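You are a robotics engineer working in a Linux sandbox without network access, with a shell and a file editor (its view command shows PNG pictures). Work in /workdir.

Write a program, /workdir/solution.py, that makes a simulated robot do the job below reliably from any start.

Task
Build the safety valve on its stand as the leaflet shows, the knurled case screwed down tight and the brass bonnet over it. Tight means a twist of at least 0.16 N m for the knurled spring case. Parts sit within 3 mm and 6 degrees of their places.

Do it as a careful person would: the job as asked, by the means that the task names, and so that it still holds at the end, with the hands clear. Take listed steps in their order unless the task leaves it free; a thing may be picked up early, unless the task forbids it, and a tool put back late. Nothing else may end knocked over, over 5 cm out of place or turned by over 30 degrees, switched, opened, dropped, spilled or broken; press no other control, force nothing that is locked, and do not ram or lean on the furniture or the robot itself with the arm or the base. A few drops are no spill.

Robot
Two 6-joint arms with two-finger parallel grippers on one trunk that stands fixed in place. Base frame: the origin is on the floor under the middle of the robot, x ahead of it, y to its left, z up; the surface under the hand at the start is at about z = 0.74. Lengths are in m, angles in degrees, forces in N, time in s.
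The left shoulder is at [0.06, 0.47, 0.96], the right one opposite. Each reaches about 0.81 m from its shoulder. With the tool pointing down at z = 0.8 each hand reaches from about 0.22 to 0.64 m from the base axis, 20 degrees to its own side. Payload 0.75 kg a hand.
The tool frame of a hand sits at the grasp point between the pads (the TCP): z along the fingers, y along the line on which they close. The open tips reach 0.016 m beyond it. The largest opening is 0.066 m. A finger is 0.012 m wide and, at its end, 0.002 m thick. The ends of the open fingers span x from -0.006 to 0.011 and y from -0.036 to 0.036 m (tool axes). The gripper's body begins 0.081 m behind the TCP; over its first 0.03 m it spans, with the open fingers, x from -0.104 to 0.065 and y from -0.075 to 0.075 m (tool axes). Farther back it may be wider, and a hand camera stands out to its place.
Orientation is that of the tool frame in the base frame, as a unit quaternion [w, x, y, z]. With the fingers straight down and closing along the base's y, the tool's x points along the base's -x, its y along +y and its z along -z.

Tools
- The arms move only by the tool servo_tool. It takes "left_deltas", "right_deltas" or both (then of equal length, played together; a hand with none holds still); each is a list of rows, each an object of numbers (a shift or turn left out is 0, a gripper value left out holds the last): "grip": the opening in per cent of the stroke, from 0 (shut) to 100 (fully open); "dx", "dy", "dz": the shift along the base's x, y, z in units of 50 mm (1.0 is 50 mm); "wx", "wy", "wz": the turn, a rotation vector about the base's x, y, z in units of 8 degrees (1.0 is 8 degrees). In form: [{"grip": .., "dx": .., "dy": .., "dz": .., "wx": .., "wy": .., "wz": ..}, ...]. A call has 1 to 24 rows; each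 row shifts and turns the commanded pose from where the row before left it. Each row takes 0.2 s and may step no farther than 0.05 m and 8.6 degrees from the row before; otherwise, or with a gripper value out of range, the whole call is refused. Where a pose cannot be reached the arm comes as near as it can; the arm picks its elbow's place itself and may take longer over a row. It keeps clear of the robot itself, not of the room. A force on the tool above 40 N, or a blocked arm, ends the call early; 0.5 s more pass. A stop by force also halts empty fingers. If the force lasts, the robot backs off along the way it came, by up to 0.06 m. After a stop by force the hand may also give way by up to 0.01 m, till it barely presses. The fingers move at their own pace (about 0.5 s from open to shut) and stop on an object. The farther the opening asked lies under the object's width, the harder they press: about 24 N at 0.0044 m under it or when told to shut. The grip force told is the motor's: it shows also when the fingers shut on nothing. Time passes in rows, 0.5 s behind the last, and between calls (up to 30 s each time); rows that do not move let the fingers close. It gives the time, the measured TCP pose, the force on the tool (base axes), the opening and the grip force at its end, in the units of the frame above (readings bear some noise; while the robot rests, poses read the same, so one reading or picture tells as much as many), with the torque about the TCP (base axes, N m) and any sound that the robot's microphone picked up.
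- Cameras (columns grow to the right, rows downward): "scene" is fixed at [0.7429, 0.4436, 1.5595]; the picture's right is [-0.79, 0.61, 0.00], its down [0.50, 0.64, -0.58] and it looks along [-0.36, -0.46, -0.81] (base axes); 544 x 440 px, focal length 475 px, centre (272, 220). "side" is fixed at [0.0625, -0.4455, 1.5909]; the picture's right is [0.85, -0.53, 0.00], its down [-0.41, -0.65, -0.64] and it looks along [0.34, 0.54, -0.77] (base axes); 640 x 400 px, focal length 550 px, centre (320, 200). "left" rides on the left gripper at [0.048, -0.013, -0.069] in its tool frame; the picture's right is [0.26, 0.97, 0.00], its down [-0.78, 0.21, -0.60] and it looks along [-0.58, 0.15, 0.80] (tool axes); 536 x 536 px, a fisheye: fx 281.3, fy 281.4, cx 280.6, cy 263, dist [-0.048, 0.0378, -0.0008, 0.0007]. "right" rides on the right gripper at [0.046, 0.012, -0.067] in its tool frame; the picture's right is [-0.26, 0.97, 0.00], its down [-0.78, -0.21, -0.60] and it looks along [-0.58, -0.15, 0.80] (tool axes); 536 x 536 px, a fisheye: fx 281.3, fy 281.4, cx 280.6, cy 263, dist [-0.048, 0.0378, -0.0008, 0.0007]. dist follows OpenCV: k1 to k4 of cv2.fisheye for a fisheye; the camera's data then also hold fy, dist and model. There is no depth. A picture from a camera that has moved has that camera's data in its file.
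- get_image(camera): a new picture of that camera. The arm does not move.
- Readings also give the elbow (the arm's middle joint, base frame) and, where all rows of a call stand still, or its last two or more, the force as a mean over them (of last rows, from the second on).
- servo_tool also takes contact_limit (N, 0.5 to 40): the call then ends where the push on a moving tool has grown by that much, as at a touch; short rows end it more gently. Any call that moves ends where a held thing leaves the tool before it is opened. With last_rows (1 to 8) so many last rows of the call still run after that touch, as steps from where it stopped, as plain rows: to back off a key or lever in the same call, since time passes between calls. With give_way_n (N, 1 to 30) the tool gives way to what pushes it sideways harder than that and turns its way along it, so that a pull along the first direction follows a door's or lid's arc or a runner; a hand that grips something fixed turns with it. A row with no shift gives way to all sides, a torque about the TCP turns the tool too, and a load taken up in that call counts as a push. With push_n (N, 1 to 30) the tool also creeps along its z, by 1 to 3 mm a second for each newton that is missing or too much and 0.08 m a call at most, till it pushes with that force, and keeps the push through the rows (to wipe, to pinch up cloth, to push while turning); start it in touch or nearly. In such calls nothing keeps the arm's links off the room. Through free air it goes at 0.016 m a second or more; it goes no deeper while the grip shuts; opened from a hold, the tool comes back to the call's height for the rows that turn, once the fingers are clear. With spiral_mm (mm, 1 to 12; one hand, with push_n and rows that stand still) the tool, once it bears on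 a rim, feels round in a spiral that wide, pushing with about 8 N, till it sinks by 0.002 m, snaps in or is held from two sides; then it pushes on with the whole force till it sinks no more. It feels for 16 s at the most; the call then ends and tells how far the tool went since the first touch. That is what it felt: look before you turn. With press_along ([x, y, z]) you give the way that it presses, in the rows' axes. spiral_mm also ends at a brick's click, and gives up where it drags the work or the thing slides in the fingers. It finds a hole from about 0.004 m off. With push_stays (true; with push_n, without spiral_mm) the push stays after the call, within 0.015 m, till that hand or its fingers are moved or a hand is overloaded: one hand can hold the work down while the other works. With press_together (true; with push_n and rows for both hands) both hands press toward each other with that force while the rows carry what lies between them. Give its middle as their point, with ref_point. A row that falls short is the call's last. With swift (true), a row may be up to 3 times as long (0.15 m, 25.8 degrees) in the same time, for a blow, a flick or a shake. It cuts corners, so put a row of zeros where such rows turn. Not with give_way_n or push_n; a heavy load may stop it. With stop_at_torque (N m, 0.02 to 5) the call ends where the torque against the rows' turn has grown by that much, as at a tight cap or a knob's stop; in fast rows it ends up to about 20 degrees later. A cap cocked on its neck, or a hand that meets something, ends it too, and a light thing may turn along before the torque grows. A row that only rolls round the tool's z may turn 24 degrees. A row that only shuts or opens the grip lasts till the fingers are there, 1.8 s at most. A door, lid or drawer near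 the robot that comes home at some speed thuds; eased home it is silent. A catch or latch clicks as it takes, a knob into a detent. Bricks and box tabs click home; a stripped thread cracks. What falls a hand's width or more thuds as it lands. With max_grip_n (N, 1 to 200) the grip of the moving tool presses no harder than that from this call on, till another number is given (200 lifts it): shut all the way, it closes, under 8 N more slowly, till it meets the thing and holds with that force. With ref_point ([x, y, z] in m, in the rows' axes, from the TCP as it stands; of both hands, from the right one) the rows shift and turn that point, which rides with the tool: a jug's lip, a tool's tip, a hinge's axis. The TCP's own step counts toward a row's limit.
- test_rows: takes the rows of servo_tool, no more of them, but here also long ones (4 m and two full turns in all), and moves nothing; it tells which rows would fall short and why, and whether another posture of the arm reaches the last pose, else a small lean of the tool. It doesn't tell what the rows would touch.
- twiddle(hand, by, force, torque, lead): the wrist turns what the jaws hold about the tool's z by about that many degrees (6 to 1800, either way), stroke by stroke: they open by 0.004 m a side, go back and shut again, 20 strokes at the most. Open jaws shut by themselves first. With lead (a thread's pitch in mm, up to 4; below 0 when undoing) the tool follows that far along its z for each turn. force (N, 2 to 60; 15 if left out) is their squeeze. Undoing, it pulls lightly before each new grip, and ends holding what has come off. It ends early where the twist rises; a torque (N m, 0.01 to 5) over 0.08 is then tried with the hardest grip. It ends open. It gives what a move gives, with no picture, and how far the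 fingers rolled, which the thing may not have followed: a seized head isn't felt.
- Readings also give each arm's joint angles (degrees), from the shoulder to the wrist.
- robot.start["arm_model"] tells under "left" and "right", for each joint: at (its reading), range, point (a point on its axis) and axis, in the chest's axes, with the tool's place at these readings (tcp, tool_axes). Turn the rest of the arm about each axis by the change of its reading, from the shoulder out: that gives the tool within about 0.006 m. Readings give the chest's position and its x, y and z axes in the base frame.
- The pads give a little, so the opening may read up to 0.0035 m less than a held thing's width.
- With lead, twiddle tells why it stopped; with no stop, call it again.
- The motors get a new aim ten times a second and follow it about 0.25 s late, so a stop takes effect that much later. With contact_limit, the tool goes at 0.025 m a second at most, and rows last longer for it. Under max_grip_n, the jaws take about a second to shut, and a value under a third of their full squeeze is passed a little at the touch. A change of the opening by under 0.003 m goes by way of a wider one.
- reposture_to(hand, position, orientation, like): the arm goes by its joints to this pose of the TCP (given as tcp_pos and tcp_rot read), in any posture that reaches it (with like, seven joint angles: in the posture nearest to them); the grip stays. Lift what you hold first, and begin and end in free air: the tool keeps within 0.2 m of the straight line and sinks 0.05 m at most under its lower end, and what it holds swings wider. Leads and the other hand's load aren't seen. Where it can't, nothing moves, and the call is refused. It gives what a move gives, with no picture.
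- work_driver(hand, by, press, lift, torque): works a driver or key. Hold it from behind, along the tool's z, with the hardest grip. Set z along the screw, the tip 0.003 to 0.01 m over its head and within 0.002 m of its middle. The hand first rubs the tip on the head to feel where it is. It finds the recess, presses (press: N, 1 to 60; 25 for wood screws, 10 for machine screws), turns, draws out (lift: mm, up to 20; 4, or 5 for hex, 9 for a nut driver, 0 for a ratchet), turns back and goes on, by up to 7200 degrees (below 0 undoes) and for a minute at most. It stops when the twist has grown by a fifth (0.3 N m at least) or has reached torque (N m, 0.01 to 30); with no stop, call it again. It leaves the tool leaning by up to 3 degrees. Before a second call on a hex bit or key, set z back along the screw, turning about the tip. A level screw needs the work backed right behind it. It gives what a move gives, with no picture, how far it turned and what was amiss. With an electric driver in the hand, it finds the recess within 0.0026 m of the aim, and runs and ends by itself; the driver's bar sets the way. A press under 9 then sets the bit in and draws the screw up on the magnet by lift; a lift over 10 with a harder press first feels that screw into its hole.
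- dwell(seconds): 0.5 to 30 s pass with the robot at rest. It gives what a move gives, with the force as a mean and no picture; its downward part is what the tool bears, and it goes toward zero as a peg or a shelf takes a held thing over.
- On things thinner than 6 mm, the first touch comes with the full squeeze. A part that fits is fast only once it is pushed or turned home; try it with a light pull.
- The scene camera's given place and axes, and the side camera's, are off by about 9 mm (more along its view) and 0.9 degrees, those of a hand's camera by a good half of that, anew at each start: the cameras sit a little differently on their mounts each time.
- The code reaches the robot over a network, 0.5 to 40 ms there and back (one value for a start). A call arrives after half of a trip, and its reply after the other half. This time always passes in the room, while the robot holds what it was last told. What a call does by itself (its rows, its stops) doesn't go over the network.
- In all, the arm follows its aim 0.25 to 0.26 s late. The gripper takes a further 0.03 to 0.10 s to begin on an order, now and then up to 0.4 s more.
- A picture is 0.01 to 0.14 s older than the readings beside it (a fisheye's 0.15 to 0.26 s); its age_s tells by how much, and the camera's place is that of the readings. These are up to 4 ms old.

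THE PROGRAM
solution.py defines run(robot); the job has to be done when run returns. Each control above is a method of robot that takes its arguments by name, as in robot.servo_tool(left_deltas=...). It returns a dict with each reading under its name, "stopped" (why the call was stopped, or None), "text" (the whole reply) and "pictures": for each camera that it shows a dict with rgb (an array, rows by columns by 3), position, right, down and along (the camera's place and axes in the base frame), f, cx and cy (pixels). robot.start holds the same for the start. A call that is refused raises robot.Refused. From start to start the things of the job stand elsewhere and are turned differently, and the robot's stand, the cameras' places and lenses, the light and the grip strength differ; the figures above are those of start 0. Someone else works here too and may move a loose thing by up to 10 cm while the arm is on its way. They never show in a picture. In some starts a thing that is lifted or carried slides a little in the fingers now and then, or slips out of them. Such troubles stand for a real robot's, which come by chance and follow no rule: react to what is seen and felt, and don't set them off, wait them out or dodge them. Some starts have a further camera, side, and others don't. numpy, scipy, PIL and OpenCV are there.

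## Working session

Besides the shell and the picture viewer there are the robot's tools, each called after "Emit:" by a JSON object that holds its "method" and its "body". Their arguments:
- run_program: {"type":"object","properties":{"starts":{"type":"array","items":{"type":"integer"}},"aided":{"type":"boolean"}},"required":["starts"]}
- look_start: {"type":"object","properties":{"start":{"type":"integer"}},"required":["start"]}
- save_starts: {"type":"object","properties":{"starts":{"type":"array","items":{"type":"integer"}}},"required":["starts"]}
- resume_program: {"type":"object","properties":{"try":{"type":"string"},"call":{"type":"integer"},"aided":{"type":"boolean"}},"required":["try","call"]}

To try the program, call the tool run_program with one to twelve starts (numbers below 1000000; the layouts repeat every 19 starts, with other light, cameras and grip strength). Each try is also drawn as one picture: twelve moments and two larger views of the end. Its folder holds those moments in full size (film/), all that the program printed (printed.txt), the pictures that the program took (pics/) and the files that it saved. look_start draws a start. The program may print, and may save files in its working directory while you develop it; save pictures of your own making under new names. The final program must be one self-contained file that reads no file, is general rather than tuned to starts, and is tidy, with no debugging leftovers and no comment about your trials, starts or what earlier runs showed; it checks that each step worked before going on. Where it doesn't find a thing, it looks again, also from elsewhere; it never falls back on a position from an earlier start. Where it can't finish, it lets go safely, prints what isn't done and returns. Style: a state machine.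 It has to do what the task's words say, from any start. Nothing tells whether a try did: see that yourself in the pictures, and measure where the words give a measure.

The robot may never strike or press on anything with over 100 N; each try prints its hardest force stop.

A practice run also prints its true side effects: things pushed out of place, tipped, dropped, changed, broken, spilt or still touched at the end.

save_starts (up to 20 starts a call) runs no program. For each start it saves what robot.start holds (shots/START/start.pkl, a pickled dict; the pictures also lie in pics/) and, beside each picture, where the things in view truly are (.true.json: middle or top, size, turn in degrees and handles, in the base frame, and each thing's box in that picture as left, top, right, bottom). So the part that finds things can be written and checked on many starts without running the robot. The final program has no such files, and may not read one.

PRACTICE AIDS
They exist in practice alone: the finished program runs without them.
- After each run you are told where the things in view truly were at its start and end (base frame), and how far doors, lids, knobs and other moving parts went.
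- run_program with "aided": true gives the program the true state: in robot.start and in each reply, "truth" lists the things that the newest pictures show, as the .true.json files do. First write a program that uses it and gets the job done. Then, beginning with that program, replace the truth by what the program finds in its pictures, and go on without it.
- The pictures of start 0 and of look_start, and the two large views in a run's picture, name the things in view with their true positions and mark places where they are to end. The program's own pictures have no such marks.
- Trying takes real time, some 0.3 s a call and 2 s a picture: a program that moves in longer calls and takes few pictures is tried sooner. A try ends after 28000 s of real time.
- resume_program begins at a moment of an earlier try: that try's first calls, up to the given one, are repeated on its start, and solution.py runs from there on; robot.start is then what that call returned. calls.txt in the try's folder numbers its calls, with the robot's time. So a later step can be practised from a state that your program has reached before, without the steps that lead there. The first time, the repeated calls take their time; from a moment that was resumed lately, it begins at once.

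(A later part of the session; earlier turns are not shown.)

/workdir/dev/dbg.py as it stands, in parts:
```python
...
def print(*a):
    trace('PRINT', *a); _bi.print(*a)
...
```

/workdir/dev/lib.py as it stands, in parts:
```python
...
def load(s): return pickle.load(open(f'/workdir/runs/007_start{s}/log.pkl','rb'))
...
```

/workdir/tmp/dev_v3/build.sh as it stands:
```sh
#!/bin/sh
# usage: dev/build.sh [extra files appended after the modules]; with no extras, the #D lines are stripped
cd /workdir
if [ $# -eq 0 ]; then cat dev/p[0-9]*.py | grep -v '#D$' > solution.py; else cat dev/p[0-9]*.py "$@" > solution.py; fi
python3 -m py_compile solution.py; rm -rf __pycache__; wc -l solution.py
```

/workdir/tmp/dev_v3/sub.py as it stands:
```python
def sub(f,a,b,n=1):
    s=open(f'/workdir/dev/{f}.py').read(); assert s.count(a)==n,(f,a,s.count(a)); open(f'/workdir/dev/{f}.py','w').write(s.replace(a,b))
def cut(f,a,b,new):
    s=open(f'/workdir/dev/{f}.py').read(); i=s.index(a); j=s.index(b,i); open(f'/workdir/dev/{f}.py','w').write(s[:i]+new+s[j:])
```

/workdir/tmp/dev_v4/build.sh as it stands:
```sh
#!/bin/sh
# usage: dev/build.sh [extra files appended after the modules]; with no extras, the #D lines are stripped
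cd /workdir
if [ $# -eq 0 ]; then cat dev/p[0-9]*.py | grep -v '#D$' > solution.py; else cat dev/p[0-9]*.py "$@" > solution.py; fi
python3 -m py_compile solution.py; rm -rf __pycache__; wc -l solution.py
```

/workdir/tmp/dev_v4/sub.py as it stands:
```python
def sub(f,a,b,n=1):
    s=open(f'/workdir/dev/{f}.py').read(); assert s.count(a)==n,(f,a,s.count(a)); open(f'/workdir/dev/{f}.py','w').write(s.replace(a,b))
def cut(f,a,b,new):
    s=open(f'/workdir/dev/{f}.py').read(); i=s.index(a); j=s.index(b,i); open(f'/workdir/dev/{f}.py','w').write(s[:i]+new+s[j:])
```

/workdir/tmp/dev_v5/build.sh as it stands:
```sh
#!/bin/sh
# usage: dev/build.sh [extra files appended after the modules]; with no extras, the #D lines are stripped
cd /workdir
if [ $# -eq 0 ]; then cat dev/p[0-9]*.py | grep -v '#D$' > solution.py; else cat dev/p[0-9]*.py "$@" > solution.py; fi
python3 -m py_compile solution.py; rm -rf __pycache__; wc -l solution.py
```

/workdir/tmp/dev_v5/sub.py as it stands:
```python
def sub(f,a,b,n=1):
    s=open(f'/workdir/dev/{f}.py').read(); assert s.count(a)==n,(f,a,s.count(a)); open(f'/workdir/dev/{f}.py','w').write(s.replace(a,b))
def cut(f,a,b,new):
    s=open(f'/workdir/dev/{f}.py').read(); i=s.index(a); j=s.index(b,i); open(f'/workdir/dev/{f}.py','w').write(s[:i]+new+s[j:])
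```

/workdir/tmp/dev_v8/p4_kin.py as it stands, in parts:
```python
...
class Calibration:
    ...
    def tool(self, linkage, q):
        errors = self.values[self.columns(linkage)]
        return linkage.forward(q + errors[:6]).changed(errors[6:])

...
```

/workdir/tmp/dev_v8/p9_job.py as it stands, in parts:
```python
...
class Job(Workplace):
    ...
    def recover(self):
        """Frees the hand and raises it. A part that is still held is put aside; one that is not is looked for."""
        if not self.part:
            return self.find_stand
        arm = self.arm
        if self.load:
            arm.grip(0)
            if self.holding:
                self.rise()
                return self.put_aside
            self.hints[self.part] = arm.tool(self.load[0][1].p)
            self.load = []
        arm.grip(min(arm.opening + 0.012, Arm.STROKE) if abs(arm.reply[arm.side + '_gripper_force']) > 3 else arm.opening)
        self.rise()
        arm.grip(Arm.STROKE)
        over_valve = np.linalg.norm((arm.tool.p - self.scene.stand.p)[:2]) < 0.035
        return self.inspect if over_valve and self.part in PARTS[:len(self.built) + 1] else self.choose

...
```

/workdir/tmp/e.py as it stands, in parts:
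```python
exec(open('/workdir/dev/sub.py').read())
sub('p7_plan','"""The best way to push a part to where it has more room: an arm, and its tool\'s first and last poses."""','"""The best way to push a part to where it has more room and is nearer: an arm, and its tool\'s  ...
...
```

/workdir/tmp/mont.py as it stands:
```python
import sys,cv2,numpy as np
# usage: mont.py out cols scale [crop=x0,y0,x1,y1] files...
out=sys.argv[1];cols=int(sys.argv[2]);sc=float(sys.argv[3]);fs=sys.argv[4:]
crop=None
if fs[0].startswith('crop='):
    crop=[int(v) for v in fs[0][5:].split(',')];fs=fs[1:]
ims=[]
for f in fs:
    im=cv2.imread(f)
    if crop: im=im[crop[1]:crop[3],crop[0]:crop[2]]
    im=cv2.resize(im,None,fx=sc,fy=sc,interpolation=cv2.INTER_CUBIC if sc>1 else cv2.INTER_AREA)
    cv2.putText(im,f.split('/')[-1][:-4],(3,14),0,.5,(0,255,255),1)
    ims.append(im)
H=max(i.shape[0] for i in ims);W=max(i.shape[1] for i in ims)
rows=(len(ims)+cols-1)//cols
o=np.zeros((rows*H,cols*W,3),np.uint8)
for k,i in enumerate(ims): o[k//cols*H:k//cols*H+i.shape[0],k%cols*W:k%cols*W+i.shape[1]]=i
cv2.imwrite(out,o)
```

```bash
cd /workdir; cat > solution.py <<'EOF'
def run(robot):
    def show(tag, r):
        print(tag, r['right_tcp_pos'], r['right_tcp_rot'], 'w', r['right_gripper_width'], r['right_gripper_force'], r['right_wrist_force'], r['stopped'] if 'stopped' in r else '')
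    def pic():
        r = robot.get_image(camera='right')
        print('   ', [(t['centre'], t.get('tilt'), t.get('yaw')) for t in r.get('truth', []) if t['name'].endswith('case')])
    show('start', robot.start); pic()
    for k in range(5):
        show(k, robot.servo_tool(right_deltas=[{'dz': 0.24}] * 2)); pic()
EOF
```

```text
(no output)
```

Emit:
{"method": "resume_program", "body": {"try": "032_start91", "call": 203, "aided": true}}

```text
start 91: the program ran to its end; ended at 328 s after 11 calls; force stops 0; side effects: none; picture: runs/034_start91/film.png
truly, at the start (base frame, m): valve spindle middle [0.227, 0.011, 0.776], turned -6.0 degrees; valve spring middle [0.397, 0.279, 0.755], turned 33.0 degrees; spring collar middle [0.42, -0.03, 0.754], turned -113.0 degrees; brass bonnet middle [0.484, -0.096, 0.778], turned -77.0 degrees; knurled spring case middle [0.274, -0.104, 0.77], turned -107.0 degrees
truly, at the end (base frame, m): valve spindle middle [0.405, 0.026, 0.8], turned 102.0 degrees; valve spring middle [0.405, 0.025, 0.796], turned -23.0 degrees; spring collar middle [0.406, 0.025, 0.816], turned -106.0 degrees; brass bonnet middle [0.484, -0.096, 0.778], turned -77.0 degrees; knurled spring case middle [0.234, -0.288, 0.76], turned 87.0 degrees
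truly, parts that move: card box left front ear turns from 90 (shut) to 0 (open) degrees: 0 at the start, 0 to 0 on the way, 0 at the end
start [0.2357, -0.2911, 0.7682] [0.009, 0.999, -0.032, 0.0] w 0.0393 27.6 [1.8, 0.7, -0.6] None
    [([0.23, -0.291, 0.76], 90, 87.0)]
0 [0.2339, -0.2933, 0.7895] [0.012, 0.999, -0.032, -0.002] w 0.0312 0.1 [-0.3, -0.2, -1.6] None
    [([0.233, -0.292, 0.76], 90, 87.0)]
1 [0.2348, -0.293, 0.8078] [0.012, 1.0, -0.027, 0.0] w 0.0003 22.1 [0.5, 0.2, 1.3] stopped in row 2 (right hand): the held thing left the tool; the commanded pose is now the measured one
    [([0.234, -0.288, 0.76], 90, 87.0)]
2 [0.2305, -0.2977, 0.8243] [0.021, 0.999, -0.028, -0.008] w 0.0003 22.0 [1.0, -0.4, -1.9] None
    [([0.234, -0.288, 0.76], 90, 87.0)]
3 [0.2303, -0.298, 0.848] [0.022, 0.999, -0.029, -0.008] w 0.0003 21.4 [-0.7, -0.6, -1.9] None
    [([0.234, -0.288, 0.76], 90, 87.0)]
4 [0.2301, -0.2982, 0.8729] [0.022, 0.999, -0.03, -0.008] w 0.0003 21.7 [-0.8, -0.5, -2.0] None
    [([0.234, -0.288, 0.76], 90, 87.0)]
```

```bash
cd /workdir; cp tmp/final_v8.py solution.py; d=$(ls -d runs/034*); echo $d; python3 tmp/mont.py tmp/a.png 6 0.55 $(ls $d/pics/*_right.png | tail -6)
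```

```text
runs/034_start91
```

View /workdir/tmp/a.png

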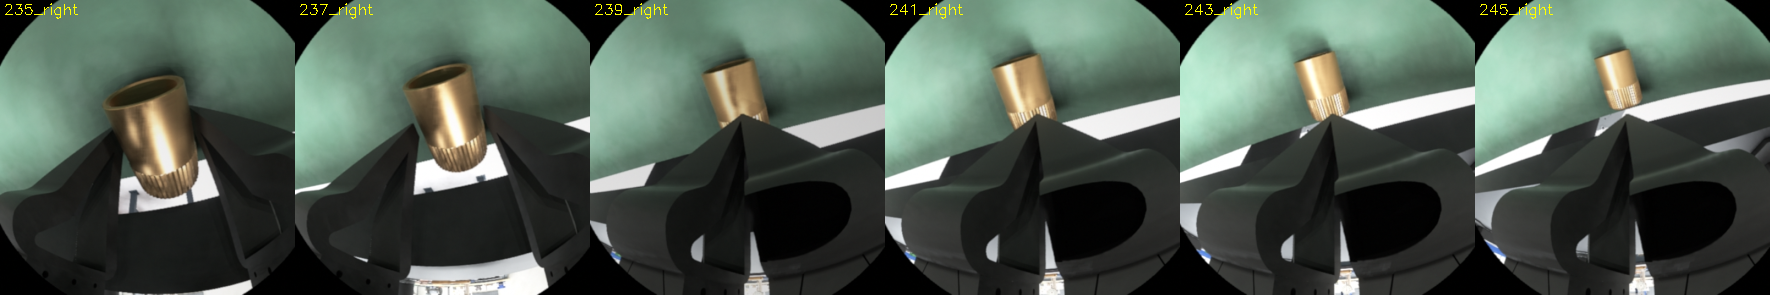

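```bash
cd /workdir; python3 - <<'EOF'
exec(open('/workdir/dev/sub.py').read())
sub('p9_job',"""            self.hints[self.part] = arm.tool(self.load[0][1].p)
""","""            self.hints[self.part] = arm.tool(self.load[0][1].p)
            self.planner.failed.append(self.grasp.tool)
""")
EOF
dev/build.sh; grep -n "trace\|#D\|open(\|truth" solution.py; grep -n "#" solution.py | grep -v "# ----"; python3 -m pyflakes solution.py 2>&1 | head; awk 'length>150' solution.py | wc -l; cp solution.py tmp/final_v9.py; mkdir -p tmp/dev_v9; cp dev/p[0-9]*.py tmp/dev_v9/
```

```text
1862 solution.py
1006:    # The height of each part's foot, in mm: where the close fit begins, where it comes to rest, and where it belongs.
1010:    # How far above its landing a part is well enough engaged to be let go.
1080:    # Where along each part the pads may go, in mm from its foot. The first, deepest hold is the safest.
1455:    # Views for the survey: the spot looked at (ahead of the stand, toward the arm's side), distance, turn and lean.
python3.13: No module named pyflakes
1
```

Emit:
{"method": "run_program", "body": {"starts": [95,96,97,98,99,100,101,102,103,104,105,106]}}

```text
start 95: the program ran to its end; ended at 509 s after 311 calls; force stops 0; side effects: none; picture: runs/035_start95/film.png
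truly, at the start (base frame, m): valve spindle middle [0.304, 0.101, 0.776], turned 124.0 degrees; valve spring middle [0.43, -0.001, 0.755], turned 18.0 degrees; spring collar middle [0.372, -0.002, 0.744], turned -132.0 degrees; brass bonnet middle [0.536, -0.124, 0.778], turned -58.0 degrees; knurled spring case middle [0.316, -0.146, 0.77], turned 35.0 degrees
truly, at the end (base frame, m): valve spindle middle [0.455, 0.075, 0.8], turned 138.0 degrees; valve spring middle [0.455, 0.075, 0.796], turned 53.0 degrees; spring collar middle [0.456, 0.075, 0.816], turned -128.0 degrees; brass bonnet middle [0.455, 0.075, 0.802], turned -11.0 degrees; knurled spring case middle [0.455, 0.075, 0.795], turned 38.0 degrees; steam whistle middle [0.625, -0.565, 0.754], turned -82.0 degrees; card box left front ear middle [0.541, -0.713, 0.741], turned to 0.0 degrees (shut 90.0, open 0.0)
truly, parts that move: card box left front ear turns from 90 (shut) to 0 (open) degrees: 0 at the start, 0 to 0 on the way, 0 at the end
approach: the collar is not where it was
The valve is built; the case holds 0.23 N m.

start 96: the program ran to its end; ended at 483 s after 295 calls; force stops 0; side effects: none; picture: runs/035_start96/film.png
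truly, at the start (base frame, m): valve spindle middle [0.285, 0.102, 0.776], turned 5.0 degrees; valve spring middle [0.508, 0.036, 0.755], turned 53.0 degrees; spring collar middle [0.485, 0.221, 0.744], turned 4.0 degrees; brass bonnet middle [0.292, -0.021, 0.778], turned -102.0 degrees; knurled spring case middle [0.475, -0.08, 0.77], turned -65.0 degrees; safety valve leaflet middle [0.648, 0.166, 0.873], turned -95.0 degrees
truly, at the end (base frame, m): valve spindle middle [0.405, 0.125, 0.8], turned 20.0 degrees; valve spring middle [0.405, 0.124, 0.796], turned 70.0 degrees; spring collar middle [0.405, 0.125, 0.816], turned -14.0 degrees; brass bonnet middle [0.404, 0.125, 0.802], turned -80.0 degrees; knurled spring case middle [0.405, 0.125, 0.795], turned -9.0 degrees; steam whistle middle [0.575, -0.515, 0.754], turned -82.0 degrees; card box left front ear middle [0.491, -0.663, 0.741], turned to 0.0 degrees (shut 90.0, open 0.0); card box left inner wall middle [0.575, -0.608, 0.741], turned to 0.0 degrees (shut 90.0, open 0.0); card box left wall top middle [0.575, -0.635, 0.741], turned to 0.0 degrees (shut 90.0, open 0.0); card box left outer wall middle [0.575, -0.662, 0.741], turned to 0.0 degrees (shut 90.0, open 0.0)
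truly, parts that move: card box left front ear turns from 90 (shut) to 0 (open) degrees: 0 at the start, 0 to 0 on the way, 0 at the end; card box left inner wall turns from 90 (shut) to 0 (open) degrees: 0 at the start, 0 to 0 on the way, 0 at the end; card box left outer wall turns from 90 (shut) to 0 (open) degrees: 0 at the start, 0 to 0 on the way, 0 at the end; card box left wall top turns from 90 (shut) to 0 (open) degrees: 0 at the start, 0 to 0 on the way, 0 at the end
insert: the spring case did not go home
The valve is built; the case holds 0.24 N m.

start 97: the program ran to its end; ended at 524 s after 321 calls; force stops 0; side effects: none; picture: runs/035_start97/film.png
truly, at the start (base frame, m): valve spindle middle [0.356, -0.128, 0.776], turned -156.0 degrees; valve spring middle [0.491, -0.042, 0.755], turned -53.0 degrees; spring collar middle [0.485, 0.242, 0.744], turned 150.0 degrees; brass bonnet middle [0.48, -0.132, 0.778], turned -129.0 degrees; knurled spring case middle [0.502, 0.011, 0.77], turned 95.0 degrees; safety valve leaflet middle [0.71, 0.056, 0.873], turned -97.0 degrees
truly, at the end (base frame, m): valve spindle middle [0.355, 0.025, 0.8], turned -146.0 degrees; valve spring middle [0.354, 0.024, 0.796], turned -45.0 degrees; spring collar middle [0.355, 0.025, 0.816], turned 136.0 degrees; brass bonnet middle [0.355, 0.026, 0.802], turned -110.0 degrees; knurled spring case middle [0.355, 0.025, 0.795], turned 73.0 degrees; steam whistle middle [0.525, -0.615, 0.754], turned -82.0 degrees; card box left inner wall middle [0.525, -0.708, 0.741], turned to 0.0 degrees (shut 90.0, open 0.0); card box left front ear middle [0.441, -0.763, 0.741], turned to 0.0 degrees (shut 90.0, open 0.0)
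truly, parts that move: card box left inner wall turns from 90 (shut) to 0 (open) degrees: 0 at the start, 0 to 0 on the way, 0 at the end; card box left front ear turns from 90 (shut) to 0 (open) degrees: 0 at the start, 0 to 0 on the way, 0 at the end; card box left wall top turns from 90 (shut) to 0 (open) degrees: 0 at the start, 0 to 0 on the way, 0 at the end
The valve is built; the case holds 0.23 N m.

start 98: the program ran to its end; ended at 557 s after 352 calls; force stops 0; side effects: none; picture: runs/035_start98/film.png
truly, at the start (base frame, m): valve spindle middle [0.501, 0.002, 0.776], turned -112.0 degrees; valve spring middle [0.365, 0.185, 0.755], turned -62.0 degrees; spring collar middle [0.553, 0.153, 0.744], turned -95.0 degrees; brass bonnet middle [0.34, 0.069, 0.778], turned -140.0 degrees; knurled spring case middle [0.294, -0.125, 0.77], turned 47.0 degrees
truly, at the end (base frame, m): valve spindle middle [0.455, 0.075, 0.8], turned -130.0 degrees; valve spring middle [0.454, 0.076, 0.796], turned -62.0 degrees; spring collar middle [0.455, 0.075, 0.816], turned -116.0 degrees; brass bonnet middle [0.454, 0.075, 0.802], turned -135.0 degrees; knurled spring case middle [0.455, 0.075, 0.795], turned 148.0 degrees; steam whistle middle [0.625, -0.565, 0.754], turned -82.0 degrees
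truly, parts that move: card box left front ear turns from 90 (shut) to 0 (open) degrees: 0 at the start, 0 to 0 on the way, 0 at the end
insert: the spindle did not go home
insert: the spindle did not go home
insert: the spindle did not go home
approach: the spring case is not where it was
The valve is built; the case holds 0.24 N m.

start 99: the program ran to its end; ended at 517 s after 301 calls; force stops 0; side effects: none; picture: runs/035_start99/film.png
truly, at the start (base frame, m): valve spindle middle [0.457, -0.135, 0.776], turned -100.0 degrees; valve spring middle [0.38, -0.066, 0.748], turned -179.0 degrees; spring collar middle [0.479, 0.264, 0.744], turned -70.0 degrees; brass bonnet middle [0.285, -0.029, 0.778], turned 83.0 degrees; knurled spring case middle [0.499, -0.017, 0.77], turned -62.0 degrees
truly, at the end (base frame, m): valve spindle middle [0.405, 0.025, 0.8], turned -84.0 degrees; valve spring middle [0.405, 0.024, 0.796], turned -42.0 degrees; spring collar middle [0.405, 0.024, 0.816], turned -108.0 degrees; brass bonnet middle [0.405, 0.024, 0.802], turned 102.0 degrees; knurled spring case middle [0.405, 0.025, 0.795], turned -42.0 degrees; steam whistle middle [0.575, -0.615, 0.754], turned -82.0 degrees
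The valve is built; the case holds 0.25 N m.

start 100: the program ran to its end; ended at 515 s after 304 calls; force stops 0; side effects: none; picture: runs/035_start100/film.png
truly, at the start (base frame, m): valve spindle middle [0.534, 0.104, 0.776], turned -70.0 degrees; valve spring middle [0.424, -0.023, 0.765], turned 126.0 degrees; spring collar middle [0.313, 0.11, 0.744], turned -164.0 degrees; brass bonnet middle [0.42, -0.132, 0.778], turned 168.0 degrees; knurled spring case middle [0.546, -0.051, 0.77], turned 114.0 degrees
truly, at the end (base frame, m): valve spindle middle [0.405, 0.025, 0.8], turned -82.0 degrees; valve spring middle [0.405, 0.024, 0.796], turned 103.0 degrees; spring collar middle [0.405, 0.024, 0.816], turned -159.0 degrees; brass bonnet middle [0.405, 0.025, 0.802], turned 179.0 degrees; knurled spring case middle [0.405, 0.025, 0.795], turned 136.0 degrees; steam whistle middle [0.575, -0.615, 0.754], turned -82.0 degrees
approach: the bonnet is not where it was
The valve is built; the case holds 0.28 N m.

start 101: the program ran to its end; ended at 625 s after 389 calls; force stops 0; side effects: none; picture: runs/035_start101/film.png
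truly, at the start (base frame, m): valve spindle middle [0.263, -0.119, 0.776], turned -167.0 degrees; valve spring middle [0.341, 0.141, 0.755], turned -130.0 degrees; spring collar middle [0.437, 0.079, 0.758], turned -134.0 degrees; brass bonnet middle [0.54, -0.148, 0.778], turned 154.0 degrees; knurled spring case middle [0.457, -0.174, 0.77], turned -68.0 degrees; safety valve leaflet middle [0.747, -0.084, 0.873], turned -96.0 degrees
truly, at the end (base frame, m): valve spindle middle [0.405, -0.075, 0.8], turned -169.0 degrees; valve spring middle [0.404, -0.076, 0.796], turned -176.0 degrees; spring collar middle [0.405, -0.075, 0.816], turned -152.0 degrees; brass bonnet middle [0.405, -0.075, 0.802], turned 171.0 degrees; knurled spring case middle [0.405, -0.075, 0.795], turned -51.0 degrees
insert: the spring did not go home
insert: the spring did not go home
insert: the spring did not go home
insert: the spring did not go home
insert: the spring did not go home
insert: the spring did not go home
The valve is built; the case holds 0.27 N m.

start 102: the program ran to its end; ended at 495 s after 318 calls; force stops 0; side effects: none; picture: runs/035_start102/film.png
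truly, at the start (base frame, m): valve spindle middle [0.357, 0.11, 0.776], turned 43.0 degrees; valve spring middle [0.564, 0.125, 0.755], turned -3.0 degrees; spring collar middle [0.301, 0.181, 0.744], turned -155.0 degrees; brass bonnet middle [0.576, -0.104, 0.778], turned 64.0 degrees; knurled spring case middle [0.442, -0.07, 0.77], turned 111.0 degrees; safety valve leaflet middle [0.732, 0.059, 0.873], turned -91.0 degrees
truly, at the end (base frame, m): valve spindle middle [0.455, 0.075, 0.8], turned 51.0 degrees; valve spring middle [0.455, 0.074, 0.796], turned -4.0 degrees; spring collar middle [0.455, 0.075, 0.816], turned -138.0 degrees; brass bonnet middle [0.455, 0.075, 0.802], turned 79.0 degrees; knurled spring case middle [0.455, 0.075, 0.795], turned 134.0 degrees; steam whistle middle [0.625, -0.565, 0.754], turned -82.0 degrees
truly, parts that move: card box left front ear turns from 90 (shut) to 0 (open) degrees: 0 at the start, 0 to 0 on the way, 0 at the end
approach: the collar is not where it was
The valve is built; the case holds 0.24 N m.

start 103: the program ran to its end; ended at 512 s after 299 calls; force stops 0; side effects: none; picture: runs/035_start103/film.png
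truly, at the start (base frame, m): valve spindle middle [0.31, -0.182, 0.776], turned 18.0 degrees; valve spring middle [0.305, 0.138, 0.755], turned 5.0 degrees; spring collar middle [0.325, 0.18, 0.744], turned 84.0 degrees; brass bonnet middle [0.515, -0.032, 0.778], turned 94.0 degrees; knurled spring case middle [0.473, -0.192, 0.77], turned 166.0 degrees; safety valve leaflet middle [0.726, -0.154, 0.873], turned -102.0 degrees
truly, at the end (base frame, m): valve spindle middle [0.405, -0.075, 0.8], turned 9.0 degrees; valve spring middle [0.404, -0.076, 0.796], turned 43.0 degrees; spring collar middle [0.405, -0.075, 0.816], turned 16.0 degrees; brass bonnet middle [0.405, -0.075, 0.802], turned 92.0 degrees; knurled spring case middle [0.405, -0.075, 0.795], turned -177.0 degrees
The valve is built; the case holds 0.26 N m.

start 104: the program ran to its end; ended at 509 s after 296 calls; force stops 0; side effects: none; picture: runs/035_start104/film.png
truly, at the start (base frame, m): valve spindle middle [0.253, 0.062, 0.776], turned -161.0 degrees; valve spring middle [0.338, 0.006, 0.755], turned -29.0 degrees; spring collar middle [0.489, 0.031, 0.744], turned 3.0 degrees; brass bonnet middle [0.43, -0.26, 0.778], turned -18.0 degrees; knurled spring case middle [0.514, -0.033, 0.77], turned 104.0 degrees
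truly, at the end (base frame, m): valve spindle middle [0.405, -0.075, 0.8], turned 153.0 degrees; valve spring middle [0.405, -0.076, 0.796], turned -57.0 degrees; spring collar middle [0.405, -0.075, 0.816], turned -17.0 degrees; brass bonnet middle [0.405, -0.075, 0.802], turned 5.0 degrees; knurled spring case middle [0.405, -0.075, 0.795], turned 102.0 degrees
The valve is built; the case holds 0.32 N m.

start 105: the program ran to its end; ended at 483 s after 296 calls; force stops 0; side effects: none; picture: runs/035_start105/film.png
truly, at the start (base frame, m): valve spindle middle [0.549, 0.041, 0.776], turned -126.0 degrees; valve spring middle [0.368, -0.139, 0.755], turned 158.0 degrees; spring collar middle [0.515, 0.14, 0.744], turned 35.0 degrees; brass bonnet middle [0.485, -0.146, 0.778], turned 7.0 degrees; knurled spring case middle [0.365, -0.221, 0.77], turned 146.0 degrees; safety valve leaflet middle [0.711, -0.031, 0.873], turned -90.0 degrees
truly, at the end (base frame, m): valve spindle middle [0.405, -0.025, 0.8], turned -138.0 degrees; valve spring middle [0.405, -0.025, 0.796], turned 168.0 degrees; spring collar middle [0.405, -0.025, 0.816], turned 4.0 degrees; brass bonnet middle [0.405, -0.026, 0.802], turned 7.0 degrees; knurled spring case middle [0.405, -0.025, 0.795], turned 163.0 degrees; steam whistle middle [0.575, -0.665, 0.754], turned -82.0 degrees
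The valve is built; the case holds 0.23 N m.

start 106: the program ran to its end; ended at 541 s after 326 calls; force stops 0; side effects: none; picture: runs/035_start106/film.png
truly, at the start (base frame, m): valve spindle middle [0.409, -0.167, 0.776], turned 33.0 degrees; valve spring middle [0.286, -0.027, 0.755], turned -154.0 degrees; spring collar middle [0.503, 0.187, 0.744], turned 124.0 degrees; brass bonnet middle [0.517, -0.177, 0.778], turned -143.0 degrees; knurled spring case middle [0.49, -0.015, 0.77], turned -40.0 degrees
truly, at the end (base frame, m): valve spindle middle [0.355, -0.025, 0.8], turned 50.0 degrees; valve spring middle [0.355, -0.024, 0.796], turned -101.0 degrees; spring collar middle [0.354, -0.025, 0.816], turned 93.0 degrees; brass bonnet middle [0.355, -0.025, 0.802], turned -117.0 degrees; knurled spring case middle [0.355, -0.025, 0.795], turned -48.0 degrees; steam whistle middle [0.525, -0.665, 0.754], turned -82.0 degrees
approach: the spring case is not where it was
The valve is built; the case holds 0.23 N m.
```

```bash
cd /workdir && cmp tmp/final_v9.py solution.py && echo same && python3 -m py_compile solution.py && echo compiles && wc -l solution.py && grep -nE "open\(|pickle|truth|np\.load|imread|imwrite|\.save\(" solution.py | head; ls -d runs/* 2>/dev/null | tail -5; ls
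```

```text
same
compiles
1862 solution.py
runs/035_start95
runs/035_start96
runs/035_start97
runs/035_start98
runs/035_start99
__pycache__
dev
pics
runs
shots
solution.py
start0
tmp
```

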